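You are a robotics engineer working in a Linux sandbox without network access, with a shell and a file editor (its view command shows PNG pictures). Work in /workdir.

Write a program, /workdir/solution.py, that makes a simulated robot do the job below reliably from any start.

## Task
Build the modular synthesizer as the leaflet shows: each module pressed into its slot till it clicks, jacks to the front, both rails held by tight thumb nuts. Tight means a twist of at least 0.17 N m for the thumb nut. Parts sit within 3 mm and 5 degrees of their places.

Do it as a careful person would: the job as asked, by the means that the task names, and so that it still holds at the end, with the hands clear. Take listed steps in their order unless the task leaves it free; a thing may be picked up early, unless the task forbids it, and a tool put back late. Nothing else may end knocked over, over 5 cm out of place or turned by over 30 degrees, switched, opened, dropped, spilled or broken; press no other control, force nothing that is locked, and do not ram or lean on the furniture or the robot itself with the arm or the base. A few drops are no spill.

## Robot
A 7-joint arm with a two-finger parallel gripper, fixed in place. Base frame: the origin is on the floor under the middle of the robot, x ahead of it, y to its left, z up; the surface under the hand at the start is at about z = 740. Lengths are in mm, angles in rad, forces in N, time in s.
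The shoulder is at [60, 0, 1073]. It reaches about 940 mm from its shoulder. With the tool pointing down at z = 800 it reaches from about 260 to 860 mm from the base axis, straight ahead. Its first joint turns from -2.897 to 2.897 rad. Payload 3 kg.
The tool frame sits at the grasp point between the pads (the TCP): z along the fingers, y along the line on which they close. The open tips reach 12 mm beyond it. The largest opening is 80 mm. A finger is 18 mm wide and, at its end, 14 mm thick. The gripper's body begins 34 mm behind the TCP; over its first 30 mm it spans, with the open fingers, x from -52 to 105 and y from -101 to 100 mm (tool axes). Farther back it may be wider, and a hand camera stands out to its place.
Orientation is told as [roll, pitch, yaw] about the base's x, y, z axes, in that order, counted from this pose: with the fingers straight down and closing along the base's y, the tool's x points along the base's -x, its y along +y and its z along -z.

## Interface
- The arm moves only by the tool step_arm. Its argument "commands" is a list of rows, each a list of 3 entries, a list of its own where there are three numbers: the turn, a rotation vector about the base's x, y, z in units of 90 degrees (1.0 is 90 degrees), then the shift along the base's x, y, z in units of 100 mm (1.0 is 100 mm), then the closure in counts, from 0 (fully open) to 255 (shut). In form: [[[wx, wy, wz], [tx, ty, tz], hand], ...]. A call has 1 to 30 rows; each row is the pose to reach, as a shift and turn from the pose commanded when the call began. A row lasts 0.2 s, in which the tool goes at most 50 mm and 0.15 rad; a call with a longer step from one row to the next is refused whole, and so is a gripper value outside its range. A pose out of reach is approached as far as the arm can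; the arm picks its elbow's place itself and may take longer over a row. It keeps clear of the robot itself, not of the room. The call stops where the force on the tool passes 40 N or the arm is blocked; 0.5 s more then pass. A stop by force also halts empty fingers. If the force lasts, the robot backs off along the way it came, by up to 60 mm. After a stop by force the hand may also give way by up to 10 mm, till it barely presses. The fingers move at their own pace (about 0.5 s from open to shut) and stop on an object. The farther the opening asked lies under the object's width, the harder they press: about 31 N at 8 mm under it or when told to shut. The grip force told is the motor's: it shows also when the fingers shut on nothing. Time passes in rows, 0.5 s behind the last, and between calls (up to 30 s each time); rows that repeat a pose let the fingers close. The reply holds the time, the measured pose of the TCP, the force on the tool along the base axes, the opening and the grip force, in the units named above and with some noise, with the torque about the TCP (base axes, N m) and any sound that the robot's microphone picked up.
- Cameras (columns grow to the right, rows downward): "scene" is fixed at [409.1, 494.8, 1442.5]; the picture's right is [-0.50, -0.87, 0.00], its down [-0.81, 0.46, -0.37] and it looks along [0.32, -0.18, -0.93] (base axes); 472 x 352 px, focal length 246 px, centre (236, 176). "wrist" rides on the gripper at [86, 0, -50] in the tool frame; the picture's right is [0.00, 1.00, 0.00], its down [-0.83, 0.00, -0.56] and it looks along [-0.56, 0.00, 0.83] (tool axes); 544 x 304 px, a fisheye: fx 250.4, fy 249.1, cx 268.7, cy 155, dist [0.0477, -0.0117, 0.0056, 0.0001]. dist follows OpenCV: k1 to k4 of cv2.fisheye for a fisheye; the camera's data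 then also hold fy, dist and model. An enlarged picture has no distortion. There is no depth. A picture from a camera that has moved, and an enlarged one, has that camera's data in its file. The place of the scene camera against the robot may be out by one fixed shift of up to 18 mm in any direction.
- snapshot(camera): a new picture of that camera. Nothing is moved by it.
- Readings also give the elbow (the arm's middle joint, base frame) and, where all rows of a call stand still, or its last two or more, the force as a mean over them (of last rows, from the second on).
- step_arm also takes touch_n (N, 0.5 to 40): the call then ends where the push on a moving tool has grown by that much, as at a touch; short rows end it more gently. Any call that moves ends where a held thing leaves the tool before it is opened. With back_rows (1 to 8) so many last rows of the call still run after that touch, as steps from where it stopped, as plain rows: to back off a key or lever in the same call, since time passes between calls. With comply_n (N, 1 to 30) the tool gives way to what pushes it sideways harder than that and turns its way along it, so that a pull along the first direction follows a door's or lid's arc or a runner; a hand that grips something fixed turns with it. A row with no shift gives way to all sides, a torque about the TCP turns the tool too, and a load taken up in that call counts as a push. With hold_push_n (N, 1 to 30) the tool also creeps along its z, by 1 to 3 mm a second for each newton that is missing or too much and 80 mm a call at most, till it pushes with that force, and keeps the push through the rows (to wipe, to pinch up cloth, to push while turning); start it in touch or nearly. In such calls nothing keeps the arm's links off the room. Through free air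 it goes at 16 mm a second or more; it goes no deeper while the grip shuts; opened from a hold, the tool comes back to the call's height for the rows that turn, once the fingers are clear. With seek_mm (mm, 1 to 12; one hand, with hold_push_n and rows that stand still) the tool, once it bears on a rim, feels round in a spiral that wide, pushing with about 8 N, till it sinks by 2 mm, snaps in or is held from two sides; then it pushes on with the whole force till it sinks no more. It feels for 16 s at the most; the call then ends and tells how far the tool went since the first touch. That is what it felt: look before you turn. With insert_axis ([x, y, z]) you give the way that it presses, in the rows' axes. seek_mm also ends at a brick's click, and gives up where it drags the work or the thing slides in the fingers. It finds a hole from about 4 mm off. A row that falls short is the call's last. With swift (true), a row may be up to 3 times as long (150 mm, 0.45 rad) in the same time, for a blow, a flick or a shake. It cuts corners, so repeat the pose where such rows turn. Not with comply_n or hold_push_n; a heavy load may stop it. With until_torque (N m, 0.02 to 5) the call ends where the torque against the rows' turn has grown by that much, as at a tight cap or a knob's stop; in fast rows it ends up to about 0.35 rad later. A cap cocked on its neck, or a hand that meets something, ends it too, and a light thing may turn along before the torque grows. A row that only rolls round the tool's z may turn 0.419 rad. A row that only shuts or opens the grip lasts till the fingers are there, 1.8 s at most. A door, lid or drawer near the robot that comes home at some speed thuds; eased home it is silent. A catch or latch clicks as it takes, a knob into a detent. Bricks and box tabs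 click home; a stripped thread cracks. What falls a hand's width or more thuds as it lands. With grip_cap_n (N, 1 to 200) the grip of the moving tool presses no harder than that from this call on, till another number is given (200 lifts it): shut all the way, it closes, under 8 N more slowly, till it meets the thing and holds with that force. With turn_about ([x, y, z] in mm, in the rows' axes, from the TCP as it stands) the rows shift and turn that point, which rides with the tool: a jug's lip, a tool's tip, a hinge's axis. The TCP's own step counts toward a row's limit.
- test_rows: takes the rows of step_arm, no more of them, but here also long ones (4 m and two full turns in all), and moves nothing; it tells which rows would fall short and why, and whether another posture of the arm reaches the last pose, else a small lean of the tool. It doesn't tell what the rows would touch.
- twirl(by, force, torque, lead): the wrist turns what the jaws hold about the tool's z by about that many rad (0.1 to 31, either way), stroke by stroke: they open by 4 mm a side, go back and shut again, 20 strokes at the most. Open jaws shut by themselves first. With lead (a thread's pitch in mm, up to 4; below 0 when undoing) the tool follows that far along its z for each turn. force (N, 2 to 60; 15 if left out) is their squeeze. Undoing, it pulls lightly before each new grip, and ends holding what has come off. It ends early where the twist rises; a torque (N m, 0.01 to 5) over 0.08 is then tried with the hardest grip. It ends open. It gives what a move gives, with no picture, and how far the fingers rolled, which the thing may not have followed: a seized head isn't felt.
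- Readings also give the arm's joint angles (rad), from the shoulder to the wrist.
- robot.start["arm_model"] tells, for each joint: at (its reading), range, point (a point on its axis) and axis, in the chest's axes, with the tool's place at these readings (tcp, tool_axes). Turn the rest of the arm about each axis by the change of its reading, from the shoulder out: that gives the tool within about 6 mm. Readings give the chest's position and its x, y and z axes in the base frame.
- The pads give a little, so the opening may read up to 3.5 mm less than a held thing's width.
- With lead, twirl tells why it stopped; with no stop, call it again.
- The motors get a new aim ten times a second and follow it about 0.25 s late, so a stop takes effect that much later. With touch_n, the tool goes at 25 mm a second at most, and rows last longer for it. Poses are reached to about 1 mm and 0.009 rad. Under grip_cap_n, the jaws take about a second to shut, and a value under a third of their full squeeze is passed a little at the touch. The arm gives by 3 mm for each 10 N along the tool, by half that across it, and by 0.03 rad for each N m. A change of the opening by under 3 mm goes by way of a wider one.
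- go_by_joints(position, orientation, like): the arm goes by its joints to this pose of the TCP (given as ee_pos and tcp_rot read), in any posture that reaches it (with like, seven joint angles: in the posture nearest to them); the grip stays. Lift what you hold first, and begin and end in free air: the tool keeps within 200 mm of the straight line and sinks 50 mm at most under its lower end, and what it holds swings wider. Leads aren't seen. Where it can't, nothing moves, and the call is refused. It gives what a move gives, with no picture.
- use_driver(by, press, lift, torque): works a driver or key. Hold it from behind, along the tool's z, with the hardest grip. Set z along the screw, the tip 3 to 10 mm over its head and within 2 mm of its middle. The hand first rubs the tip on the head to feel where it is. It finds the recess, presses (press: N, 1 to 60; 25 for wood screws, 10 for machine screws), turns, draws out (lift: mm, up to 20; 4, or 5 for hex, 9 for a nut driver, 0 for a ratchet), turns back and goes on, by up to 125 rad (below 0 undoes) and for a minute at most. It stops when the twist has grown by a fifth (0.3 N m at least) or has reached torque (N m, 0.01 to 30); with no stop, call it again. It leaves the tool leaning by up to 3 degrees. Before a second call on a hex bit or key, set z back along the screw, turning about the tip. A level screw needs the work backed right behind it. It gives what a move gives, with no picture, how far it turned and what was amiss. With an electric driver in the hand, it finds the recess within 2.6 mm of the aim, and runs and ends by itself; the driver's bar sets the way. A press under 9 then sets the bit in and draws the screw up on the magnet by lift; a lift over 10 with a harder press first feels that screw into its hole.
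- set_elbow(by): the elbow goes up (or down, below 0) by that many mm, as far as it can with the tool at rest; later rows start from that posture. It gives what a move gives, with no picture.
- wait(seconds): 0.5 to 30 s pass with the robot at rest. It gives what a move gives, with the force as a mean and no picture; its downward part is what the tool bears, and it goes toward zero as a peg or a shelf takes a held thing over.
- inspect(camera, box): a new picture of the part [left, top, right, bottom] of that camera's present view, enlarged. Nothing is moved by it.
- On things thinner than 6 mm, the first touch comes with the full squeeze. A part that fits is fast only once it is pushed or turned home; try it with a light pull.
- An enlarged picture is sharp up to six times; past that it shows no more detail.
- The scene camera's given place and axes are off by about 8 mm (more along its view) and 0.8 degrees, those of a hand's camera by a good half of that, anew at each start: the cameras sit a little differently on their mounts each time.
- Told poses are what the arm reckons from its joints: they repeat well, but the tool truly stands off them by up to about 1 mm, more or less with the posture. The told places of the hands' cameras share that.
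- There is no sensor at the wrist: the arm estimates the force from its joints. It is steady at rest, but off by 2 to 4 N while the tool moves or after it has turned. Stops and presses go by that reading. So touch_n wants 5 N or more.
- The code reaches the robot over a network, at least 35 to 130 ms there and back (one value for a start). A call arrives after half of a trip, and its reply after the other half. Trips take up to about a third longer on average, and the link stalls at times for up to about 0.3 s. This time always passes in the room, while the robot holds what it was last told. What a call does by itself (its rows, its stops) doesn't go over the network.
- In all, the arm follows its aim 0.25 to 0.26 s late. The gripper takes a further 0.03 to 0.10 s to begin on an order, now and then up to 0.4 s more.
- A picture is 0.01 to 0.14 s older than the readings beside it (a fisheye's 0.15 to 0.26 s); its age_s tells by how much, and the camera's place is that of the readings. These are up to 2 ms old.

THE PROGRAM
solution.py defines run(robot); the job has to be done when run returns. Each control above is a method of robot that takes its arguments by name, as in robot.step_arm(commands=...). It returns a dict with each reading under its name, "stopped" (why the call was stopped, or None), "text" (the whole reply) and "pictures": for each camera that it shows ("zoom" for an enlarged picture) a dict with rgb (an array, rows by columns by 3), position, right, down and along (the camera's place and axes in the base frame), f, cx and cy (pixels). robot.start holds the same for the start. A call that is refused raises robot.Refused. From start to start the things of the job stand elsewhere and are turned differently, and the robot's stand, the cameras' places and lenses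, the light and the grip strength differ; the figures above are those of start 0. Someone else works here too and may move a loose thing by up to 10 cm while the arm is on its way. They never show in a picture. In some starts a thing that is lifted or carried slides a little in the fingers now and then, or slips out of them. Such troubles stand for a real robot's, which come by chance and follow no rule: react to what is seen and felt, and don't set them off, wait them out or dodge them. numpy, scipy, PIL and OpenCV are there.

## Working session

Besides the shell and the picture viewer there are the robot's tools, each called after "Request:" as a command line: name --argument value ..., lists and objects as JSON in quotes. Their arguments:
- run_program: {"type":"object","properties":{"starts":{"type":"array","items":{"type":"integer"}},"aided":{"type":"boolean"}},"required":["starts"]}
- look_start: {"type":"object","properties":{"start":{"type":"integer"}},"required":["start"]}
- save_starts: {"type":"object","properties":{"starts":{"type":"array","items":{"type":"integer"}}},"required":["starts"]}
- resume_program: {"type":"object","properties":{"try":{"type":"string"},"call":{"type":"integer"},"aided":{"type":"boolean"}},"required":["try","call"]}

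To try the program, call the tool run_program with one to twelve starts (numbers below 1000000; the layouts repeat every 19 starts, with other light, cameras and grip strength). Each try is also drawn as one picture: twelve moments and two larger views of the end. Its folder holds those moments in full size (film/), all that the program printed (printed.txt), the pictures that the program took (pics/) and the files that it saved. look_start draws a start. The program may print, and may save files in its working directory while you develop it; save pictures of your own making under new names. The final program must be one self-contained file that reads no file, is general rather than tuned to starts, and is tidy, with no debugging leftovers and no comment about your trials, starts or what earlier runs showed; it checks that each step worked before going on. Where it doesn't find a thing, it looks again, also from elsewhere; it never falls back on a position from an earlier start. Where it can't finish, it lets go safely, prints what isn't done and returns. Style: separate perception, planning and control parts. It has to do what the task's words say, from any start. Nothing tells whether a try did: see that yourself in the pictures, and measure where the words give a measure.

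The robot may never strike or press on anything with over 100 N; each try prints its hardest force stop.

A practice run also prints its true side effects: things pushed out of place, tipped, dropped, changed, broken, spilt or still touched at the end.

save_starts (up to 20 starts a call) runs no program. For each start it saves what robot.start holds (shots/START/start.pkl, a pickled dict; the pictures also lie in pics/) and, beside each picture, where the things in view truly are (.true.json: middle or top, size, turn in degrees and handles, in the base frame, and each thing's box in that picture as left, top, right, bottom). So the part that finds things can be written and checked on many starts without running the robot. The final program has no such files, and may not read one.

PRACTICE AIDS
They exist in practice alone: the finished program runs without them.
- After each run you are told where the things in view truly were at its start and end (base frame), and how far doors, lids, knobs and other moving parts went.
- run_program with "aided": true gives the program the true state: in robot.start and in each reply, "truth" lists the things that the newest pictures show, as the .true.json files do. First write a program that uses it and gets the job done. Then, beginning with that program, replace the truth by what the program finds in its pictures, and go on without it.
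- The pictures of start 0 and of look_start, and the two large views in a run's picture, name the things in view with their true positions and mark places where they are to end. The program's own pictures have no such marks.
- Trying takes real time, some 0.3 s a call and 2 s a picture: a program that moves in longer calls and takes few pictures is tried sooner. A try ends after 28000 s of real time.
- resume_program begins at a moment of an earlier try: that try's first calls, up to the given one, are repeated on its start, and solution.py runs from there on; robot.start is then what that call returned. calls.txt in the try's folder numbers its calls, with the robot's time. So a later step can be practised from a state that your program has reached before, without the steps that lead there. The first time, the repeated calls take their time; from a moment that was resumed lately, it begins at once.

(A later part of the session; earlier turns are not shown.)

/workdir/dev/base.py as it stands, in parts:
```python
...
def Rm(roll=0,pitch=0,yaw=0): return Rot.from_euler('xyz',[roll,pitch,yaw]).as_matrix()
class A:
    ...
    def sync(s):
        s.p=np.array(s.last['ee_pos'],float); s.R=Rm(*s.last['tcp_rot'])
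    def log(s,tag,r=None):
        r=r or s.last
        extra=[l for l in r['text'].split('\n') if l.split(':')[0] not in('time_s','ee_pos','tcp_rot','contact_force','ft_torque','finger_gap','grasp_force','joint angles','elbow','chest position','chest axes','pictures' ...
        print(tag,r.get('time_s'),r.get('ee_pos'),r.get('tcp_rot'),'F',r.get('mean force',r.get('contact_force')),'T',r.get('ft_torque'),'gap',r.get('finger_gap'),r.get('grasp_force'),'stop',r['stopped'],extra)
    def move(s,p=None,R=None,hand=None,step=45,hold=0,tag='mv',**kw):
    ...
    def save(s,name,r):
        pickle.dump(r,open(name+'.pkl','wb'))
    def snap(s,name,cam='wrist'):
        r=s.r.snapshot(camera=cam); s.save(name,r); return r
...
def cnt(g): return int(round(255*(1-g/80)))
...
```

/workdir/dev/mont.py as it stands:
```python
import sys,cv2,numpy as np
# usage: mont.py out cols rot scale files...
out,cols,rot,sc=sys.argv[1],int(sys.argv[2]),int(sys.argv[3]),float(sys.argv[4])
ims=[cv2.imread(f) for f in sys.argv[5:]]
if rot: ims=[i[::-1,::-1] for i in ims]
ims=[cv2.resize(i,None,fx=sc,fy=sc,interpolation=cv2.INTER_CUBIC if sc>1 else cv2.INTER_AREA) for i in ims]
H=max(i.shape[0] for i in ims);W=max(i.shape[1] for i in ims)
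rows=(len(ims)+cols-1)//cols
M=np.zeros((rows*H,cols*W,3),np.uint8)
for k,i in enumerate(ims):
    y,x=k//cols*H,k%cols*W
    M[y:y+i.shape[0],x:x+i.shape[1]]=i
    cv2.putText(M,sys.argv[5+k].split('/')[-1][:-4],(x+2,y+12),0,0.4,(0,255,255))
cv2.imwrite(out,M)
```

Request:
resume_program --try "007_start14" --call 56 --aided true

```text
start 14: the program ran to its end; ended at 280 s after 19 calls; force stops 0; side effects: none; picture: runs/008_start14/film.png
truly, at the start (base frame, mm): clamp rail middle [506.0, 260.0, 766.0], turned -90.0 degrees; clamp rail middle [458.0, 260.0, 766.0], turned -90.0 degrees; oscillator module middle [580.0, -5.0, 786.0], turned -90.0 degrees; noise module middle [580.0, 590.0, 786.0], turned -90.0 degrees; filter module middle [580.0, 525.0, 786.0], turned -90.0 degrees; envelope module middle [580.0, 460.0, 786.0], turned -90.0 degrees; delay module middle [580.0, -70.0, 786.0], turned -90.0 degrees; output module middle [580.0, 60.0, 786.0], turned -90.0 degrees; thumb nut middle [707.0, 524.0, 760.0], turned 155.0 degrees; thumb nut middle [695.0, 460.0, 760.0], turned -90.0 degrees; thumb nut middle [695.0, 60.0, 760.0], turned -90.0 degrees; thumb nut middle [695.0, -10.0, 760.0], turned -90.0 degrees; module case middle [632.0, 260.0, 790.0], turned -90.0 degrees; grey kit board middle [580.0, 260.0, 753.0], turned -90.0 degrees
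truly, at the end (base frame, mm): clamp rail middle [698.0, 260.0, 811.0], turned -90.0 degrees; clamp rail middle [458.0, 260.0, 766.0], turned -90.0 degrees; oscillator module middle [580.0, -5.0, 786.0], turned -90.0 degrees; noise module middle [580.0, 590.0, 786.0], turned -90.0 degrees; filter module middle [580.0, 525.0, 786.0], turned -90.0 degrees; envelope module middle [580.0, 460.0, 786.0], turned -90.0 degrees; delay module middle [580.0, -70.0, 786.0], turned -90.0 degrees; output module middle [580.0, 60.0, 786.0], turned -90.0 degrees; thumb nut middle [707.0, 524.0, 760.0], turned 155.0 degrees; thumb nut middle [695.0, 460.0, 760.0], turned -90.0 degrees; thumb nut middle [695.0, 60.0, 760.0], turned -90.0 degrees; thumb nut middle [698.0, 131.0, 821.0], turned -114.0 degrees; module case middle [632.0, 259.0, 790.0], turned -90.0 degrees; grey kit board middle [580.0, 260.0, 753.0], turned -90.0 degrees; synthesizer leaflet middle [866.0, 320.0, 873.0], turned -87.0 degrees; folded yellow t-shirt middle [763.0, -260.0, 777.0], turned -89.0 degrees
0.9] [0.002, 0.009, 0.382] F [-0.86, -1.66, -1.95] T [0.2, 0.02, -0.08] gap 37.7 0.1 stop the twist at the wrist rose to the torque asked for ['fingers rolled: 3.718', 'strokes: 4', 'stopped: the twist at the wrist rose to the torque asked for']
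37.79343223571777
   TRUTH ['clamp rail', [698.0, 260.0, 811.0], -90.0, 0, [807.0, 815.0]]
   TRUTH ['thumb nut', [698.0, 131.0, 821.0], -112.0, 0, [815.0, 828.0]]
   TRUTH ['module case', [632.0, 259.0, 790.0], -90.0, 0, [754.0, 827.0]]
[0.148, 0.637, 0.059, 1.801, -0.056, 0.714, -0.145]
wait 255.3 [698.1, 132.1, 830.9] [0.002, 0.009, 0.382] F [-1.02, -1.7, -1.92] T [0.27, -0.07, -0.07] gap 37.7 0.2 stop None []
wait 257.9 [698.1, 132.1, 830.9] [0.002, 0.009, 0.382] F [-0.99, -1.38, -1.71] T [0.17, -0.03, 0.0] gap 37.7 0.0 stop None []
mv 259.6 [698.1, 132.1, 830.9] [0.0, 0.009, 0.384] F [-0.67, -1.52, -1.62] T [0.07, 0.08, -0.01] gap 23.5 40.3 stop None []
wait 262.2 [698.1, 132.1, 830.9] [0.0, 0.009, 0.384] F [0.12, -1.11, -1.9] T [-0.03, 0.15, 0.16] gap 23.5 39.8 stop None []
wait 264.9 [698.1, 132.1, 830.9] [0.0, 0.009, 0.384] F [0.88, -0.75, -2.03] T [0.04, 0.16, 0.01] gap 23.5 39.7 stop None []
turn 266.5 [698.1, 132.1, 830.9] [0.0, 0.009, 0.379] F [0.62, 0.04, -1.87] T [0.04, 0.14, 0.01] gap 23.5 40.1 stop None []
turn 268.1 [698.1, 132.1, 830.9] [0.0, 0.008, 0.373] F [0.51, 0.5, -2.03] T [0.0, 0.16, 0.11] gap 23.5 40.3 stop None []
turn 269.7 [698.1, 132.1, 830.9] [0.0, 0.009, 0.368] F [0.35, 0.21, -2.13] T [-0.08, 0.11, 0.12] gap 23.5 39.8 stop None []
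turn 271.3 [698.1, 132.1, 830.9] [0.0, 0.009, 0.363] F [0.3, -0.15, -1.29] T [0.25, 0.09, 0.12] gap 23.5 40.4 stop None []
turn 272.9 [698.1, 132.1, 830.9] [0.0, 0.009, 0.356] F [0.11, 0.12, -1.59] T [-0.08, 0.17, 0.08] gap 23.5 40.0 stop None []
turn 274.5 [698.1, 132.1, 830.9] [-0.002, 0.009, 0.351] F [0.29, 0.25, -1.76] T [0.08, 0.25, 0.15] gap 23.5 40.1 stop None []
turn 276.1 [698.0, 132.1, 830.9] [-0.002, 0.007, 0.346] F [0.98, -0.12, -1.48] T [0.27, 0.32, 0.03] gap 23.5 39.8 stop None []
turn 277.7 [698.0, 132.1, 830.9] [-0.002, 0.007, 0.34] F [1.74, -0.22, -1.74] T [-0.09, 0.15, 0.16] gap 23.5 39.9 stop None []
   TRUTH ['clamp rail', [698.0, 260.0, 811.0], -90.0, 0, [807.0, 815.0]]
   TRUTH ['thumb nut', [698.0, 131.0, 821.0], -114.0, 0, [815.0, 828.0]]
   TRUTH ['module case', [632.0, 259.0, 790.0], -90.0, 0, [754.0, 827.0]]
mv 279.4 [698.0, 132.1, 830.9] [-0.002, 0.007, 0.332] F [2.09, -0.01, -2.11] T [0.02, 0.3, -0.09] gap 38.4 0.0 stop None []
```

```bash
cd /workdir; R=$(ls -d runs/*|tail -1); head -14 $R/printed.txt
```

```text
twirl 215.0 [698.0, 131.2, 830.5] [-0.012, 0.002, -2.119] F [4.38, -2.2, 1.35] T [0.58, 0.39, -0.23] gap 37.7 0.1 stop None ['fingers rolled: 17.802', 'strokes: 7']
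70.3048996925354
   TRUTH ['clamp rail', [698.0, 260.0, 811.0], -90.0, 0, [807.0, 815.0]]
   TRUTH ['thumb nut', [698.0, 131.0, 821.0], -16.0, 0, [815.0, 828.0]]
   TRUTH ['module case', [632.0, 259.0, 790.0], -90.0, 0, [754.0, 827.0]]
twirl 252.6 [698.1, 132.1, 830.9] [0.002, 0.009, 0.382] F [-0.86, -1.66, -1.95] T [0.2, 0.02, -0.08] gap 37.7 0.1 stop the twist at the wrist rose to the torque asked for ['fingers rolled: 3.718', 'strokes: 4', 'stopped: the twist at the wrist rose to the torque asked for']
37.79343223571777
   TRUTH ['clamp rail', [698.0, 260.0, 811.0], -90.0, 0, [807.0, 815.0]]
   TRUTH ['thumb nut', [698.0, 131.0, 821.0], -112.0, 0, [815.0, 828.0]]
   TRUTH ['module case', [632.0, 259.0, 790.0], -90.0, 0, [754.0, 827.0]]
[0.148, 0.637, 0.059, 1.801, -0.056, 0.714, -0.145]
wait 255.3 [698.1, 132.1, 830.9] [0.002, 0.009, 0.382] F [-1.02, -1.7, -1.92] T [0.27, -0.07, -0.07] gap 37.7 0.2 stop None []
wait 257.9 [698.1, 132.1, 830.9] [0.002, 0.009, 0.382] F [-0.99, -1.38, -1.71] T [0.17, -0.03, 0.0] gap 37.7 0.0 stop None []
mv 259.6 [698.1, 132.1, 830.9] [0.0, 0.009, 0.384] F [-0.67, -1.52, -1.62] T [0.07, 0.08, -0.01] gap 23.5 40.3 stop None []
```

```bash
cd /workdir; cat dev/base.py > solution.py; cat >> solution.py <<'E'
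def nut(a):
    r=a.snap('x')
    return [[t['centre'],t['yaw']] for t in r['truth'] if 'nut' in t['name'] and t['centre'][2]>780]
def tq(a,tag,n=12):
    T=[];F=[]
    for i in range(n):
        r=a.r.wait(seconds=0.5); T.append(r['ft_torque']); F.append(r['mean force'])
    print(tag,r['tcp_rot'],np.mean(T,0).round(3),np.std(T,0).round(3)[2],np.mean(F,0).round(1),r['finger_gap'],nut(a),[l for l in a.last['text'].split('\n') if 'heard' in l])
def run(robot):
    a=A(robot); a.hand=cnt(38); a.log=lambda *x:None
    tq(a,'open')
    a.move(R=Rm(0,0,0.2)@a.R,hold=2); tq(a,'open back')
    a.move(R=Rm(0,0,-0.1)@a.R,hold=2); tq(a,'open fwd')
    a.move(hand=255,hold=3); tq(a,'shut')
    for i in range(14):
        a.move(R=Rm(0,0,-0.03 if i<5 else -0.12)@a.R,hold=2,tag='turn'); tq(a,'turn')
    a.move(hand=cnt(38),hold=3); tq(a,'open')
E
```

```text
(no output)
```

Request:
resume_program --try "008_start14" --call 75 --aided true

```text
start 14: the program ran to its end; ended at 558 s after 265 calls; force stops 0; side effects: none; picture: runs/009_start14/film.png
truly, at the start (base frame, mm): clamp rail middle [506.0, 260.0, 766.0], turned -90.0 degrees; clamp rail middle [458.0, 260.0, 766.0], turned -90.0 degrees; oscillator module middle [580.0, -5.0, 786.0], turned -90.0 degrees; noise module middle [580.0, 590.0, 786.0], turned -90.0 degrees; filter module middle [580.0, 525.0, 786.0], turned -90.0 degrees; envelope module middle [580.0, 460.0, 786.0], turned -90.0 degrees; delay module middle [580.0, -70.0, 786.0], turned -90.0 degrees; output module middle [580.0, 60.0, 786.0], turned -90.0 degrees; thumb nut middle [707.0, 524.0, 760.0], turned 155.0 degrees; thumb nut middle [695.0, 460.0, 760.0], turned -90.0 degrees; thumb nut middle [695.0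, 60.0, 760.0], turned -90.0 degrees; thumb nut middle [695.0, -10.0, 760.0], turned -90.0 degrees; module case middle [632.0, 260.0, 790.0], turned -90.0 degrees; grey kit board middle [580.0, 260.0, 753.0], turned -90.0 degrees
truly, at the end (base frame, mm): clamp rail middle [698.0, 259.0, 811.0], turned -90.0 degrees; clamp rail middle [458.0, 260.0, 766.0], turned -90.0 degrees; oscillator module middle [580.0, -5.0, 786.0], turned -90.0 degrees; noise module middle [580.0, 590.0, 786.0], turned -90.0 degrees; filter module middle [580.0, 525.0, 786.0], turned -90.0 degrees; envelope module middle [580.0, 460.0, 786.0], turned -90.0 degrees; delay module middle [580.0, -70.0, 786.0], turned -90.0 degrees; output module middle [580.0, 60.0, 786.0], turned -90.0 degrees; thumb nut middle [707.0, 524.0, 760.0], turned 155.0 degrees; thumb nut middle [695.0, 460.0, 760.0], turned -90.0 degrees; thumb nut middle [695.0, 60.0, 760.0], turned -90.0 degrees; thumb nut middle [698.0, 131.0, 821.0], turned -119.0 degrees; module case middle [632.0, 259.0, 790.0], turned -90.0 degrees; grey kit board middle [580.0, 260.0, 753.0], turned -90.0 degrees; synthesizer leaflet middle [866.0, 320.0, 873.0], turned -87.0 degrees; folded yellow t-shirt middle [763.0, -260.0, 777.0], turned -89.0 degrees
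open [-0.002, 0.007, 0.332] [ 0.025  0.224 -0.061] 0.025 [ 1.5  0.1 -2.5] 38.4 [[[698.0, 131.0, 821.0], -114.0]] []
open back [-0.002, 0.009, 0.537] [ 0.08   0.018 -0.022] 0.066 [ 0.  -0.  -0.5] 38.4 [[[698.0, 131.0, 821.0], -114.0]] []
open fwd [-0.002, 0.009, 0.436] [0.061 0.204 0.054] 0.03 [ 1.  -0.3 -1.3] 38.4 [[[698.0, 131.0, 821.0], -114.0]] []
shut [-0.002, 0.009, 0.434] [ 0.179  0.128 -0.039] 0.068 [ 0.  -0.7 -1.2] 23.5 [[[698.0, 131.0, 821.0], -113.0]] []
turn [-0.002, 0.009, 0.407] [ 0.145 -0.004  0.002] 0.078 [-0.3 -0.9 -0.6] 23.5 [[[698.0, 131.0, 821.0], -113.0]] []
turn [-0.002, 0.008, 0.379] [-0.037  0.045  0.032] 0.11 [ 0.3  0.6 -0.7] 23.5 [[[698.0, 131.0, 821.0], -113.0]] []
turn [-0.002, 0.009, 0.351] [0.052 0.059 0.068] 0.091 [ 0.6 -0.1 -2. ] 23.5 [[[698.0, 131.0, 821.0], -114.0]] []
turn [-0.002, 0.009, 0.321] [0.065 0.004 0.145] 0.07 [-0.8 -0.6 -1.7] 23.5 [[[698.0, 131.0, 821.0], -114.0]] []
turn [-0.002, 0.009, 0.285] [ 0.083 -0.053  0.07 ] 0.099 [-1.5  0.2 -1.7] 23.5 [[[698.0, 131.0, 821.0], -116.0]] []
turn [-0.002, 0.007, 0.169] [0.017 0.081 0.13 ] 0.102 [-0.   0.1 -0.9] 23.5 [[[698.0, 131.0, 821.0], -120.0]] []
turn [-0.002, 0.007, 0.047] [-0.055  0.108  0.121] 0.07 [ 0.3  0.1 -1.3] 24.1 [[[698.0, 131.0, 821.0], -120.0]] []
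turn [-0.002, 0.007, -0.075] [ 0.065  0.134 -0.134] 0.089 [ 0.7 -0.3 -1.6] 23.8 [[[698.0, 131.0, 821.0], -120.0]] []
turn [-0.002, 0.007, -0.192] [ 0.211  0.191 -0.142] 0.119 [ 1.5 -0.8 -1.2] 23.5 [[[698.0, 131.0, 821.0], -119.0]] []
turn [-0.002, 0.005, -0.307] [0.256 0.19  0.067] 0.067 [ 0.9 -1.2  0. ] 23.5 [[[698.0, 131.0, 821.0], -120.0]] []
turn [0.0, 0.005, -0.431] [ 0.111  0.158 -0.027] 0.084 [ 0.9 -0.5  0.6] 23.8 [[[698.0, 131.0, 821.0], -120.0]] []
turn [-0.002, 0.005, -0.558] [ 0.372  0.292 -0.153] 0.129 [ 2.2 -2.1 -0.8] 24.1 [[[698.0, 131.0, 821.0], -120.0]] []
turn [0.0, 0.005, -0.676] [ 0.283  0.204 -0.235] 0.081 [ 1.2 -1.   0.5] 23.5 [[[698.0, 131.0, 821.0], -118.0]] []
turn [0.0, 0.005, -0.791] [ 0.354  0.22  -0.058] 0.061 [ 1.8 -2.  -0.5] 23.5 [[[698.0, 131.0, 821.0], -119.0]] []
open [0.0, 0.005, -0.8] [ 0.198  0.405 -0.14 ] 0.022 [ 3.  -0.7 -0.2] 37.4 [[[698.0, 131.0, 821.0], -119.0]] []
```

```bash
cd /workdir; R=$(ls -d runs/*|tail -1); head -7 $R/printed.txt
```

```text
open [-0.002, 0.007, 0.332] [ 0.025  0.224 -0.061] 0.025 [ 1.5  0.1 -2.5] 38.4 [[[698.0, 131.0, 821.0], -114.0]] []
open back [-0.002, 0.009, 0.537] [ 0.08   0.018 -0.022] 0.066 [ 0.  -0.  -0.5] 38.4 [[[698.0, 131.0, 821.0], -114.0]] []
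open fwd [-0.002, 0.009, 0.436] [0.061 0.204 0.054] 0.03 [ 1.  -0.3 -1.3] 38.4 [[[698.0, 131.0, 821.0], -114.0]] []
shut [-0.002, 0.009, 0.434] [ 0.179  0.128 -0.039] 0.068 [ 0.  -0.7 -1.2] 23.5 [[[698.0, 131.0, 821.0], -113.0]] []
turn [-0.002, 0.009, 0.407] [ 0.145 -0.004  0.002] 0.078 [-0.3 -0.9 -0.6] 23.5 [[[698.0, 131.0, 821.0], -113.0]] []
turn [-0.002, 0.008, 0.379] [-0.037  0.045  0.032] 0.11 [ 0.3  0.6 -0.7] 23.5 [[[698.0, 131.0, 821.0], -113.0]] []
turn [-0.002, 0.009, 0.351] [0.052 0.059 0.068] 0.091 [ 0.6 -0.1 -2. ] 23.5 [[[698.0, 131.0, 821.0], -114.0]] []
```

```bash
cd /workdir; cat dev/base.py > solution.py; cat >> solution.py <<'E'
def st(a):
    r=a.snap('x'); c=r['pictures']['wrist']['right']
    return np.arctan2(-c[0],c[1]),[t['yaw'] for t in r['truth'] if 'nut' in t['name'] and t['centre'][2]>780][0]
def run(robot):
    a=A(robot); a.hand=cnt(32); a.log=lambda *x:None
    a.move(hand=255,hold=3); a.move(R=Rm(0,0,0.9)@a.R,hold=2); a.move(hand=cnt(32),hold=2); print(st(a))
    a.move(R=Rm(0,0,1.0)@a.R,hold=2)
    for i in range(22):
        cap=20 if i<14 else 30 if i<18 else 200
        a.move(hand=255,hold=6,grip_cap_n=cap)
        r=a.move(R=Rm(0,0,-0.1)@a.R,hold=1); y0,n0=st(a); cy=np.arctan2(a.R[1,0],a.R[0,0])
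        o=a.move(hand=cnt(32),hold=2); y1,n1=st(a)
        print(cap,r['grasp_force'],r['finger_gap'],'lag %.4f spring %.4f -> %.2f'%(y0-cy,y0-y1,(y0-y1)/0.03),'ft %.2f'%(r['ft_torque'][2]-o['ft_torque'][2]),n0,n1,r['tcp_rot'][2],o['tcp_rot'][2])
E
```

```text
(no output)
```

Request:
resume_program --try "009_start14" --call 340 --aided true

```text
start 14: the program ran to its end; ended at 679 s after 115 calls; force stops 0; side effects: none; picture: runs/010_start14/film.png
truly, at the start (base frame, mm): clamp rail middle [506.0, 260.0, 766.0], turned -90.0 degrees; clamp rail middle [458.0, 260.0, 766.0], turned -90.0 degrees; oscillator module middle [580.0, -5.0, 786.0], turned -90.0 degrees; noise module middle [580.0, 590.0, 786.0], turned -90.0 degrees; filter module middle [580.0, 525.0, 786.0], turned -90.0 degrees; envelope module middle [580.0, 460.0, 786.0], turned -90.0 degrees; delay module middle [580.0, -70.0, 786.0], turned -90.0 degrees; output module middle [580.0, 60.0, 786.0], turned -90.0 degrees; thumb nut middle [707.0, 524.0, 760.0], turned 155.0 degrees; thumb nut middle [695.0, 460.0, 760.0], turned -90.0 degrees; thumb nut middle [695.0, 60.0, 760.0], turned -90.0 degrees; thumb nut middle [695.0, -10.0, 760.0], turned -90.0 degrees; module case middle [632.0, 260.0, 790.0], turned -90.0 degrees; grey kit board middle [580.0, 260.0, 753.0], turned -90.0 degrees
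truly, at the end (base frame, mm): clamp rail middle [698.0, 259.0, 811.0], turned -90.0 degrees; clamp rail middle [458.0, 260.0, 766.0], turned -90.0 degrees; oscillator module middle [580.0, -5.0, 786.0], turned -90.0 degrees; noise module middle [580.0, 590.0, 786.0], turned -90.0 degrees; filter module middle [580.0, 525.0, 786.0], turned -90.0 degrees; envelope module middle [580.0, 460.0, 786.0], turned -90.0 degrees; delay module middle [580.0, -70.0, 786.0], turned -90.0 degrees; output module middle [580.0, 60.0, 786.0], turned -90.0 degrees; thumb nut middle [707.0, 524.0, 760.0], turned 155.0 degrees; thumb nut middle [695.0, 460.0, 760.0], turned -90.0 degrees; thumb nut middle [695.0, 60.0, 760.0], turned -90.0 degrees; thumb nut middle [698.0, 131.0, 821.0], turned -119.0 degrees; module case middle [632.0, 259.0, 790.0], turned -90.0 degrees; grey kit board middle [580.0, 260.0, 753.0], turned -90.0 degrees; synthesizer leaflet middle [866.0, 320.0, 873.0], turned -87.0 degrees; folded yellow t-shirt middle [763.0, -260.0, 777.0], turned -89.0 degrees
(np.float64(0.10810634715019793), -71.0)
20 19.8 23.8 lag 0.0059 spring 0.0000 -> 0.00 ft 0.03 -76.0 -76.0 1.005 1.005
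20 19.4 23.8 lag 0.0018 spring 0.0000 -> 0.00 ft -0.03 -82.0 -82.0 0.902 0.902
20 19.7 23.8 lag 0.0096 spring 0.0087 -> 0.29 ft 0.18 -88.0 -88.0 0.81 0.801
20 19.2 23.8 lag 0.0092 spring 0.0087 -> 0.29 ft 0.09 -93.0 -93.0 0.709 0.7
20 19.6 23.8 lag 0.0028 spring 0.0002 -> 0.01 ft 0.06 -99.0 -99.0 0.604 0.602
20 19.4 23.8 lag 0.0085 spring 0.0005 -> 0.02 ft 0.15 -104.0 -104.0 0.51 0.508
20 20.4 23.8 lag 0.0064 spring 0.0002 -> 0.01 ft 0.00 -108.0 -108.0 0.407 0.407
20 20.4 24.1 lag 0.0082 spring -0.0001 -> -0.00 ft -0.08 -108.0 -108.0 0.309 0.309
20 20.0 24.1 lag 0.0033 spring 0.0002 -> 0.01 ft 0.08 -109.0 -109.0 0.204 0.202
20 19.4 24.1 lag 0.0080 spring 0.0000 -> 0.00 ft 0.06 -109.0 -109.0 0.108 0.108
20 18.5 23.8 lag 0.0033 spring -0.0003 -> -0.01 ft -0.02 -109.0 -108.0 0.003 0.003
20 19.0 23.8 lag 0.0099 spring 0.0041 -> 0.14 ft 0.05 -109.0 -109.0 -0.089 -0.095
20 20.8 24.1 lag 0.0084 spring 0.0001 -> 0.00 ft 0.00 -109.0 -109.0 -0.192 -0.192
20 19.5 24.1 lag 0.0053 spring 0.0002 -> 0.01 ft 0.11 -109.0 -109.0 -0.295 -0.295
30 26.6 24.1 lag 0.0047 spring 0.0002 -> 0.01 ft -0.02 -109.0 -109.0 -0.394 -0.396
30 25.6 23.8 lag 0.0028 spring 0.0001 -> 0.00 ft -0.15 -109.0 -109.0 -0.497 -0.497
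30 26.9 23.8 lag 0.0099 spring 0.0092 -> 0.31 ft 0.06 -109.0 -109.0 -0.59 -0.599
30 27.9 23.8 lag 0.0122 spring 0.0101 -> 0.34 ft 0.36 -111.0 -111.0 -0.688 -0.698
200 40.3 23.5 lag 0.0120 spring 0.0101 -> 0.34 ft 0.08 -117.0 -117.0 -0.787 -0.798
200 40.2 23.8 lag 0.0134 spring -0.0004 -> -0.01 ft 0.31 -119.0 -119.0 -0.887 -0.887
200 39.5 24.1 lag 0.0106 spring 0.0093 -> 0.31 ft 0.10 -119.0 -119.0 -0.99 -0.998
200 40.0 23.8 lag 0.0067 spring 0.0005 -> 0.02 ft 0.07 -119.0 -119.0 -1.093 -1.094
```

```bash
cd /workdir; cat dev/base.py > solution.py; cat >> solution.py <<'E'
def st(a):
    r=a.snap('x')
    return [t['yaw'] for t in r['truth'] if 'nut' in t['name'] and t['centre'][2]>780][0]
def turn(a,ang,n,**kw):
    y=a.last['tcp_rot'][2]
    a.last=a.r.step_arm(commands=[[[0,0,ang*(i+1)/n/(np.pi/2)],[0,0,0],a.hand] for i in range(n)],**kw)
    a.R=Rm(0,0,ang)@a.R
    if a.last['stopped']: a.sync()
    return round(a.last['tcp_rot'][2]-y,3),(a.last['stopped'] or '')[:90],a.last['ft_torque'][2]
def run(robot):
    a=A(robot); a.hand=cnt(32); a.log=lambda *x:None
    P=a.p.copy()
    for t in (0.05,0.1,0.1,0.15,0.15,0.2):
        a.move(P,R=Rm(0,0,0.4),hold=2)
        print('air',t,turn(a,-0.4,20,until_torque=t))
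    a.move(hand=255,hold=3); a.move(R=Rm(0,0,0.8)@a.R,hold=2); a.move(hand=cnt(32),hold=2); print(st(a))
    for cap,t in [(21,.1),(21,.1),(21,.15),(21,.2),(21,.25),(21,.3),(21,.4),(200,.25),(200,.3),(200,.4),(200,.5),(200,.6),(200,.8)]:
        a.move(P,R=Rm(0,0,0.4),hold=2)
        a.move(hand=255,hold=6,grip_cap_n=cap)
        r=turn(a,-0.5,25,until_torque=t)
        o=a.move(hand=cnt(32),hold=2)
        print(cap,t,r,o['ft_torque'][2],st(a))
E
```

```text
(no output)
```

Request:
resume_program --try "009_start14" --call 340 --aided true

```text
start 14: the program ran to its end; ended at 734 s after 81 calls; force stops 0; side effects: none; picture: runs/011_start14/film.png
truly, at the start (base frame, mm): clamp rail middle [506.0, 260.0, 766.0], turned -90.0 degrees; clamp rail middle [458.0, 260.0, 766.0], turned -90.0 degrees; oscillator module middle [580.0, -5.0, 786.0], turned -90.0 degrees; noise module middle [580.0, 590.0, 786.0], turned -90.0 degrees; filter module middle [580.0, 525.0, 786.0], turned -90.0 degrees; envelope module middle [580.0, 460.0, 786.0], turned -90.0 degrees; delay module middle [580.0, -70.0, 786.0], turned -90.0 degrees; output module middle [580.0, 60.0, 786.0], turned -90.0 degrees; thumb nut middle [707.0, 524.0, 760.0], turned 155.0 degrees; thumb nut middle [695.0, 460.0, 760.0], turned -90.0 degrees; thumb nut middle [695.0, 60.0, 760.0], turned -90.0 degrees; thumb nut middle [695.0, -10.0, 760.0], turned -90.0 degrees; module case middle [632.0, 260.0, 790.0], turned -90.0 degrees; grey kit board middle [580.0, 260.0, 753.0], turned -90.0 degrees
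truly, at the end (base frame, mm): clamp rail middle [698.0, 259.0, 811.0], turned -90.0 degrees; clamp rail middle [458.0, 260.0, 766.0], turned -90.0 degrees; oscillator module middle [580.0, -5.0, 786.0], turned -90.0 degrees; noise module middle [580.0, 590.0, 786.0], turned -90.0 degrees; filter module middle [580.0, 525.0, 786.0], turned -90.0 degrees; envelope module middle [580.0, 460.0, 786.0], turned -90.0 degrees; delay module middle [580.0, -70.0, 786.0], turned -90.0 degrees; output module middle [580.0, 60.0, 786.0], turned -90.0 degrees; thumb nut middle [707.0, 524.0, 760.0], turned 155.0 degrees; thumb nut middle [695.0, 460.0, 760.0], turned -90.0 degrees; thumb nut middle [695.0, 60.0, 760.0], turned -90.0 degrees; thumb nut middle [698.0, 131.0, 821.0], turned -124.0 degrees; module case middle [632.0, 259.0, 790.0], turned -90.0 degrees; grey kit board middle [580.0, 260.0, 753.0], turned -90.0 degrees; synthesizer leaflet middle [866.0, 320.0, 873.0], turned -87.0 degrees; folded yellow t-shirt middle [763.0, -260.0, 777.0], turned -89.0 degrees
air 0.05 (-0.403, '', -0.17)
air 0.1 (-0.399, '', -0.11)
air 0.1 (-0.032, 'stopped in row 4: the torque grew by the amount asked; the commanded pose is now the measu', 0.02)
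air 0.15 (-0.403, '', -0.12)
air 0.15 (-0.328, 'stopped in row 18: the torque grew by the amount asked; the commanded pose is now the meas', 0.08)
air 0.2 (-0.399, '', -0.12)
-91.0
21 0.1 (-0.234, 'stopped in row 14: the torque grew by the amount asked; the commanded pose is now the meas', -0.21) -0.13 -96.0
21 0.1 (-0.446, 'stopped in row 23: the torque grew by the amount asked; the commanded pose is now the meas', -0.11) -0.07 -106.0
21 0.15 (-0.041, 'stopped in row 3: the torque grew by the amount asked; the commanded pose is now the measu', -0.01) 0.04 -106.0
21 0.2 (-0.031, 'stopped in row 3: the torque grew by the amount asked; the commanded pose is now the measu', 0.09) 0.13 -106.0
21 0.25 (-0.5, '', 0.0) -0.03 -107.0
21 0.3 (-0.491, '', 0.3) 0.0 -108.0
21 0.4 (-0.492, '', 0.25) 0.05 -109.0
200 0.25 (-0.03, 'stopped in row 3: the torque grew by the amount asked; the commanded pose is now the measu', -0.03) -0.07 -111.0
200 0.3 (-0.011, 'stopped in row 3: the torque grew by the amount asked; the commanded pose is now the measu', 0.06) 0.21 -112.0
200 0.4 (-0.492, '', -0.33) -0.33 -119.0
200 0.5 (-0.494, '', 0.08) -0.04 -121.0
200 0.6 (-0.497, '', -0.08) -0.05 -122.0
200 0.8 (-0.493, '', 0.17) -0.01 -124.0
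```

```bash
cd /workdir; cat dev/base.py > solution.py; cat >> solution.py <<'E'
def st(a):
    r=a.snap('x')
    return [t['yaw'] for t in r['truth'] if 'nut' in t['name'] and t['centre'][2]>780][0]
def turn(a,ang,n,**kw):
    y=a.last['tcp_rot'][2]
    a.last=a.r.step_arm(commands=[[[0,0,ang*(i+1)/n/(np.pi/2)],[0,0,0],a.hand] for i in range(n)],**kw)
    a.R=Rm(0,0,ang)@a.R
    if a.last['stopped']: a.sync()
    return round(a.last['tcp_rot'][2]-y,3),(a.last['stopped'] or '')[:90],a.last['ft_torque'][2],[l for l in a.last['text'].split('\n') if 'heard' in l]
def run(robot):
    a=A(robot); a.hand=cnt(32); a.log=lambda *x:None
    P=a.p.copy()
    for cap in (10,21):
        a.move(P+[0,0,3],R=Rm(0,0,0.4),hold=2)
        r=a.move(hand=255,hold=6,grip_cap_n=cap); f0=r['mean force'][2]; z0=r['ee_pos'][2]
        out=[]
        for i in range(10):
            r=a.move(a.p-[0,0,1.2 if cap==10 else 2],hold=2); out.append((round(z0-r['ee_pos'][2],1),round(r['mean force'][2]-f0,1)))
            if out[-1][0]>5 or out[-1][1]>33: break
        print(cap,r['grasp_force'],out)
        a.sync(); a.move(a.p); a.move(hand=cnt(32),hold=2); a.sync()
    a.move(P,R=Rm(0,0,0),hold=2)
    a.move(hand=255,hold=3,grip_cap_n=200); a.move(R=Rm(0,0,1.2)@a.R,hold=2); a.move(hand=cnt(32),hold=2); print(st(a),a.last['ee_pos'],P)
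    for cap in [3,3,6,6,10,10,15,15,21,21,21,30,30,200,200]:
        a.move(P,R=Rm(0,0,0.6),hold=2)
        r=a.move(hand=255,hold=8,grip_cap_n=cap)
        t=turn(a,-1.2,9)
        o=a.move(hand=cnt(32),hold=2)
        print(cap,r['grasp_force'],t,o['ft_torque'][2],st(a))
E
```

```text
(no output)
```

Request:
resume_program --try "009_start14" --call 340 --aided true

```text
start 14: the program ran to its end; ended at 749 s after 104 calls; force stops 1, the hardest at 46 N; side effects: none; picture: runs/012_start14/film.png
truly, at the start (base frame, mm): clamp rail middle [506.0, 260.0, 766.0], turned -90.0 degrees; clamp rail middle [458.0, 260.0, 766.0], turned -90.0 degrees; oscillator module middle [580.0, -5.0, 786.0], turned -90.0 degrees; noise module middle [580.0, 590.0, 786.0], turned -90.0 degrees; filter module middle [580.0, 525.0, 786.0], turned -90.0 degrees; envelope module middle [580.0, 460.0, 786.0], turned -90.0 degrees; delay module middle [580.0, -70.0, 786.0], turned -90.0 degrees; output module middle [580.0, 60.0, 786.0], turned -90.0 degrees; thumb nut middle [707.0, 524.0, 760.0], turned 155.0 degrees; thumb nut middle [695.0, 460.0, 760.0], turned -90.0 degrees; thumb nut middle [695.0, 60.0, 760.0], turned -90.0 degrees; thumb nut middle [695.0, -10.0, 760.0], turned -90.0 degrees; module case middle [632.0, 260.0, 790.0], turned -90.0 degrees; grey kit board middle [580.0, 260.0, 753.0], turned -90.0 degrees
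truly, at the end (base frame, mm): clamp rail middle [700.0, 260.0, 811.0], turned -90.0 degrees; clamp rail middle [459.0, 260.0, 766.0], turned -90.0 degrees; oscillator module middle [581.0, -5.0, 786.0], turned -90.0 degrees; noise module middle [581.0, 590.0, 786.0], turned -90.0 degrees; filter module middle [581.0, 525.0, 786.0], turned -90.0 degrees; envelope module middle [581.0, 460.0, 786.0], turned -90.0 degrees; delay module middle [581.0, -70.0, 786.0], turned -90.0 degrees; output module middle [581.0, 60.0, 786.0], turned -90.0 degrees; thumb nut middle [708.0, 524.0, 760.0], turned 155.0 degrees; thumb nut middle [696.0, 460.0, 760.0], turned -90.0 degrees; thumb nut middle [696.0, 60.0, 760.0], turned -90.0 degrees; thumb nut middle [700.0, 132.0, 821.0], turned -120.0 degrees; module case middle [633.0, 260.0, 790.0], turned -90.0 degrees; grey kit board middle [581.0, 260.0, 753.0], turned -90.0 degrees; synthesizer leaflet middle [866.0, 320.0, 873.0], turned -87.0 degrees; folded yellow t-shirt middle [763.0, -260.0, 777.0], turned -89.0 degrees
10 7.4 [(0.0, 2.3), (0.2, 4.0), (1.1, 4.0), (2.7, 5.0), (3.5, 5.2), (5.3, 5.7)]
21 18.4 [(0.0, 3.7), (0.0, 8.0), (1.3, 8.9), (2.3, 9.9), (3.4, 11.5), (3.4, 16.2), (3.5, 18.8), (3.5, 22.7), (3.6, 26.4), (3.6, 30.5)]
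-67.0 [699.2, 135.2, 827.3] [697.8 131.6 830.7]
3 5.1 (-0.619, 'stopped in row 6: the force on the tool passed its limit at 46 N (the readings are from af', 0.14, []) 0.1 -67.0
3 6.0 (-1.208, '', -0.25, []) -0.08 -95.0
6 8.2 (-1.204, '', -0.29, []) -0.24 -96.0
6 8.3 (-1.202, '', -0.16, []) -0.13 -97.0
10 11.4 (-1.207, '', -0.15, []) -0.22 -100.0
10 11.3 (-1.206, '', -0.22, []) -0.19 -102.0
15 11.8 (-1.192, '', -0.12, []) 0.0 -104.0
15 12.0 (-1.2, '', -0.05, []) -0.12 -104.0
21 19.0 (-1.196, '', 0.14, []) -0.08 -108.0
21 19.7 (-1.195, '', -0.09, []) -0.17 -109.0
21 19.2 (-1.198, '', 0.03, []) -0.19 -109.0
30 27.7 (-1.201, '', -0.09, []) -0.16 -112.0
30 27.0 (-1.202, '', -0.14, []) -0.23 -112.0
200 40.2 (-1.197, '', 0.06, []) -0.12 -119.0
200 40.1 (-1.207, '', 0.0, []) -0.07 -120.0
```

```bash
cd /workdir; cat dev/base.py > solution.py; cat >> solution.py <<'E'
def st(a):
    r=a.snap('x')
    return [t['yaw'] for t in r['truth'] if 'nut' in t['name'] and t['centre'][2]>780][0]
def turn(a,ang,n,**kw):
    y=a.last['tcp_rot'][2]
    a.last=a.r.step_arm(commands=[[[0,0,ang*(i+1)/n/(np.pi/2)],[0,0,0],a.hand] for i in range(n)],**kw)
    a.R=Rm(0,0,ang)@a.R
    if a.last['stopped']: a.sync()
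    return (a.last['stopped'] or '')[:90],a.last['contact_force'],a.last['finger_gap'],[l for l in a.last['text'].split('\n') if 'heard' in l]
def run(robot):
    a=A(robot); a.hand=cnt(32); a.log=lambda *x:None
    P=np.array([698.1,131.9,0])
    for z,n,off in [(831,9,0),(829.3,9,0),(827.8,9,0),(833,9,0),(827.8,3,0),(827.8,30,0),(829,9,5),(829,9,9)]:
        a.move(P+[0,0,829],R=Rm(0,0,-0.5),hold=1)
        a.move(hand=255,hold=3,grip_cap_n=200); a.move(R=Rm(0,0,0.9)@a.R); a.move(hand=cnt(32),hold=1); out=[st(a)]
        for i in range(3):
            a.move(P+[0,0,z]+Rm(0,0,0.6)@[-off,0,0],R=Rm(0,0,0.6),hold=2)
            r=a.move(hand=255,hold=7,grip_cap_n=21)
            t=turn(a,-1.2,n,turn_about=(Rm(0,0,0.6)@[off,0,0]).tolist()) if off else turn(a,-1.2,n)
            o=a.move(hand=cnt(32),hold=1)
            out.append(st(a))
        print(z,n,off,r['ee_pos'],r['grasp_force'],t,out)
E
```

```text
(no output)
```

Request:
resume_program --try "009_start14" --call 340 --aided true

```text
start 14: the program ran to its end; ended at 834 s after 160 calls; force stops 1, the hardest at 45 N; side effects: none; picture: runs/013_start14/film.png
truly, at the start (base frame, mm): clamp rail middle [506.0, 260.0, 766.0], turned -90.0 degrees; clamp rail middle [458.0, 260.0, 766.0], turned -90.0 degrees; oscillator module middle [580.0, -5.0, 786.0], turned -90.0 degrees; noise module middle [580.0, 590.0, 786.0], turned -90.0 degrees; filter module middle [580.0, 525.0, 786.0], turned -90.0 degrees; envelope module middle [580.0, 460.0, 786.0], turned -90.0 degrees; delay module middle [580.0, -70.0, 786.0], turned -90.0 degrees; output module middle [580.0, 60.0, 786.0], turned -90.0 degrees; thumb nut middle [707.0, 524.0, 760.0], turned 155.0 degrees; thumb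 nut middle [695.0, 460.0, 760.0], turned -90.0 degrees; thumb nut middle [695.0, 60.0, 760.0], turned -90.0 degrees; thumb nut middle [695.0, -10.0, 760.0], turned -90.0 degrees; module case middle [632.0, 260.0, 790.0], turned -90.0 degrees; grey kit board middle [580.0, 260.0, 753.0], turned -90.0 degrees
truly, at the end (base frame, mm): clamp rail middle [698.0, 262.0, 811.0], turned -90.0 degrees; clamp rail middle [458.0, 261.0, 766.0], turned -90.0 degrees; oscillator module middle [580.0, -5.0, 786.0], turned -90.0 degrees; noise module middle [580.0, 591.0, 786.0], turned -90.0 degrees; filter module middle [580.0, 526.0, 786.0], turned -90.0 degrees; envelope module middle [580.0, 461.0, 786.0], turned -90.0 degrees; delay module middle [580.0, -69.0, 786.0], turned -90.0 degrees; output module middle [580.0, 61.0, 786.0], turned -90.0 degrees; thumb nut middle [707.0, 525.0, 760.0], turned 155.0 degrees; thumb nut middle [695.0, 461.0, 760.0], turned -90.0 degrees; thumb nut middle [695.0, 61.0, 760.0], turned -90.0 degrees; thumb nut middle [699.0, 134.0, 821.0], turned -105.0 degrees; module case middle [632.0, 261.0, 790.0], turned -90.0 degrees; grey kit board middle [580.0, 261.0, 753.0], turned -90.0 degrees; synthesizer leaflet middle [866.0, 320.0, 873.0], turned -87.0 degrees; folded yellow t-shirt middle [763.0, -260.0, 777.0], turned -89.0 degrees
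831 9 0 [698.4, 132.2, 830.8] 19.0 ('', [2.0, -0.6, 1.0], 23.8, []) [-84.0, -108.0, -109.0, -109.0]
829.3 9 0 [698.8, 132.3, 829.3] 19.0 ('', [2.4, 0.4, -0.1], 23.8, []) [-56.0, -107.0, -108.0, -109.0]
827.8 9 0 [698.5, 132.1, 828.2] 18.6 ('', [2.7, -2.1, -1.1], 23.8, []) [-57.0, -107.0, -108.0, -108.0]
833 9 0 [698.2, 132.0, 833.2] 19.2 ('', [1.4, -0.6, -1.3], 23.8, []) [-56.0, -106.0, -107.0, -107.0]
827.8 3 0 [698.8, 132.2, 828.4] 19.4 ('', [3.4, -0.8, -0.2], 23.8, []) [-56.0, -107.0, -109.0, -110.0]
827.8 30 0 [698.6, 132.2, 828.0] 19.6 ('', [1.5, -0.2, -1.6], 23.8, []) [-59.0, -107.0, -108.0, -109.0]
829 9 5 [697.1, 133.4, 829.4] 19.2 ('', [1.5, -18.9, 2.7], 23.8, []) [-57.0, -107.0, -107.0, -108.0]
829 9 9 [696.7, 133.6, 828.8] 19.6 ('', [-7.7, -32.1, 5.4], 23.8, []) [-55.0, -106.0, -107.0, -105.0]
```

```bash
cd /workdir
cat dev/base.py > solution.py; cat >> solution.py <<'E'
def find(r,name): return [t for t in r['truth'] if name in t['name']]
def sh(t): return [t['name'],t['centre'],t.get('yaw'),t.get('tilt')]
def run(robot):
    a=A(robot); log=a.log
    def quiet(tag):
        if a.last['stopped'] or 'heard' in a.last['text']: log(tag)
    a.log=quiet
    def snap(n,box=None):
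        r=robot.snapshot(camera='wrist') if box is None else robot.inspect(camera='wrist',box=box)
        r['pose']={k:v for k,v in a.last.items() if k not in('pictures','truth')}; a.save(n,r); return r
    def mv(*k,**kw):
        r=a.move(*k,**kw)
        return bool(r['stopped'])
    rails=find(robot.start,'rail'); C=np.array([max(t['centre'][0] for t in rails)+126,rails[0]['centre'][1],0])
    V=[([-70,0,1020],0,.25,0),([-70,250,980],0,.25,0),([-70,-250,980],0,.25,0),([-60,-100,950],0,.2,-1.4),([-60,100,950],0,.2,1.4),([-60,-100,950],0,.2,1.4),([-60,100,950],0,.2,-1.4),([-30,0,900],0,-.2,0),([-10,0,930],0,.3,0)]
    for i,(p,ro,pi,ya) in enumerate(V):
        a.move(C+p,Rm(ro,pi,ya),hold=1); r=snap('v%d'%i)
        if i==0: print([sh(t) for t in find(r,'leaflet')+find(r,'case')]); T0=r['truth']
    def ring(n,t):
        P=np.array(t['centre']); 
        for j,ya in enumerate((0,1.3,-1.3)):
            a.move([P[0],P[1],950]-Rm(0,0,ya)@[20,0,0],Rm(0,.2,ya),hand=0,hold=1); snap(n+'_%d'%j)
    for k,name in enumerate(['osc','noise','filter','envelope','delay','output']):
        t=find({'truth':T0},name)[0]
        for att in range(3):
            a.move(t['centre'][:2]+[885],Rm(0,0,np.radians((t['yaw']+90+80)%360-80)),hand=cnt(40),hold=1)
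            t2=find(snap('m%d_%d'%(k,att),[122,5,416,299]),name)[0]
            if t2['centre']!=t['centre']: print('MOVED',sh(t),sh(t2))
            t=t2
            if t['tilt']>3 or t['centre'][2]>788: break
            a.move(t['centre'][:2]+[885],Rm(0,0,np.radians((t['yaw']+90+80)%360-80)))
            a.move(t['centre'][:2]+[835]); a.move(t['centre'][:2]+[812],step=6,hold=1)
            t2=find(snap('x'),name)[0]
            if t2['centre']!=t['centre']: print('MOVED LATE',sh(t),sh(t2)); t=t2; a.move(a.p+[0,0,70]); continue
            r=a.move(hand=255,hold=2); t0=r['time_s']
            if k==0: print('grip',r['grasp_force'])
            S=C+[0,97.5-39*k,0]
            bad=mv(a.p+[0,0,80],step=20) or mv(S+[0,0,892],Rm(),step=30) or mv(S+[0,0,868],step=10,hold=2)
            r=snap('h%d_%d'%(k,att),[122,5,416,299]) if not bad else (robot.wait(seconds=1),snap('x'))[1]
            t2=(find(r,name) or [t])[0]
            if bad or a.last['finger_gap']<10:
                print('DROP',round(a.last['time_s']-t0,1),sh(t),a.last['ee_pos'],sh(t2)); t=t2; ring('d%d_%d'%(k,att),t); continue
            off=np.array(t2['centre'])-a.last['ee_pos']+[0,0,26]
            if np.abs(off).max()>1.5 or t2['tilt']: print('SLID',off.round(1),sh(t2))
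            a.move(S+[0,0,824]-off*[1,1,0]*(np.abs(off)>1.2),step=5,touch_n=10)
            if a.last['stopped']: print('BLOCKED')
            else: a.move(a.p-[0,0,10],step=3,hold=1)
            a.move(hand=cnt(25),hold=1); a.move(a.p+[0,0,70],step=20,hold=1); snap('s%d'%k,[122,5,416,299]); break
    for k,(x,xs) in enumerate([(-126,66),(-174,-66)]):
        a.move(C+[x,0,900],Rm(0,0,0),hand=cnt(30),hold=1); r=snap('r%d'%k)
        t=min(find(r,'rail'),key=lambda t:np.linalg.norm(np.array(t['centre'])-C-[x,0,766]))
        if np.linalg.norm(np.array(t['centre'])-C-[x,0,766])>1.5: print('RAIL MOVED',sh(t)); ring('dr%d'%k,t); continue
        a.move(C+[x,0,860],Rm(0,0,np.pi/2)); a.move(C+[x,0,795]); a.move(C+[x,0,773],step=6,hold=1)
        t0=a.move(hand=255,hold=2)['time_s']
        bad=mv(C+[x,0,846],step=15) or mv(C+[xs,0,846],step=25,hold=2)
        if bad: robot.wait(seconds=1)
        r=snap('hr%d'%k,[122,5,416,299]); print('rail',round(a.last['time_s']-t0,1),a.last['ee_pos'],[sh(t) for t in find(r,'rail')])
        if bad: ring('dr%d'%k,dict(centre=a.p)); continue
        a.move(C+[xs,0,818],step=4,touch_n=8); a.move(hand=cnt(22),hold=1); a.move(a.p+[0,0,70],step=20)
    for k,s in enumerate((1,-1)):
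        a.move(C+[63,270*s,870],Rm(),hand=cnt(40),hold=1); r=snap('n%d'%k,[122,5,416,299])
        t=max(find(r,'nut'),key=lambda t:s*t['centre'][1]); print([sh(t)[1] for t in find({'truth':T0},'nut')],[sh(t)[1] for t in find(r,'nut')])
        a.move(t['centre'][:2]+[850]); 
        if mv(t['centre'][:2]+[767.5],step=6,touch_n=8): a.move(a.p+[0,0,90]); continue
        t0=a.move(hand=255,hold=2)['time_s']
        S=C+[-66,128.5*s,0]
        bad=mv(a.p+[0,0,80],step=20) or mv(S+[0,0,847],step=25,hold=2)
        if bad: robot.wait(seconds=2)
        r=snap('hn%d'%k,[180,120,360,300] if not bad else None); print('nut',round(a.last['time_s']-t0,1),a.last['ee_pos'],[sh(t)[1:] for t in find(r,'nut')])
        if bad: ring('dn%d'%k,dict(centre=a.p)); continue
        a.move(S+[0,0,833],step=4,touch_n=8); a.move(hand=cnt(32),hold=1); a.move(a.p+[0,0,50],step=20,hold=1); r=snap('sn%d'%k,[122,5,416,299]); print([sh(t)[1:] for t in find(r,'nut')])
E
```

```text
(no output)
```

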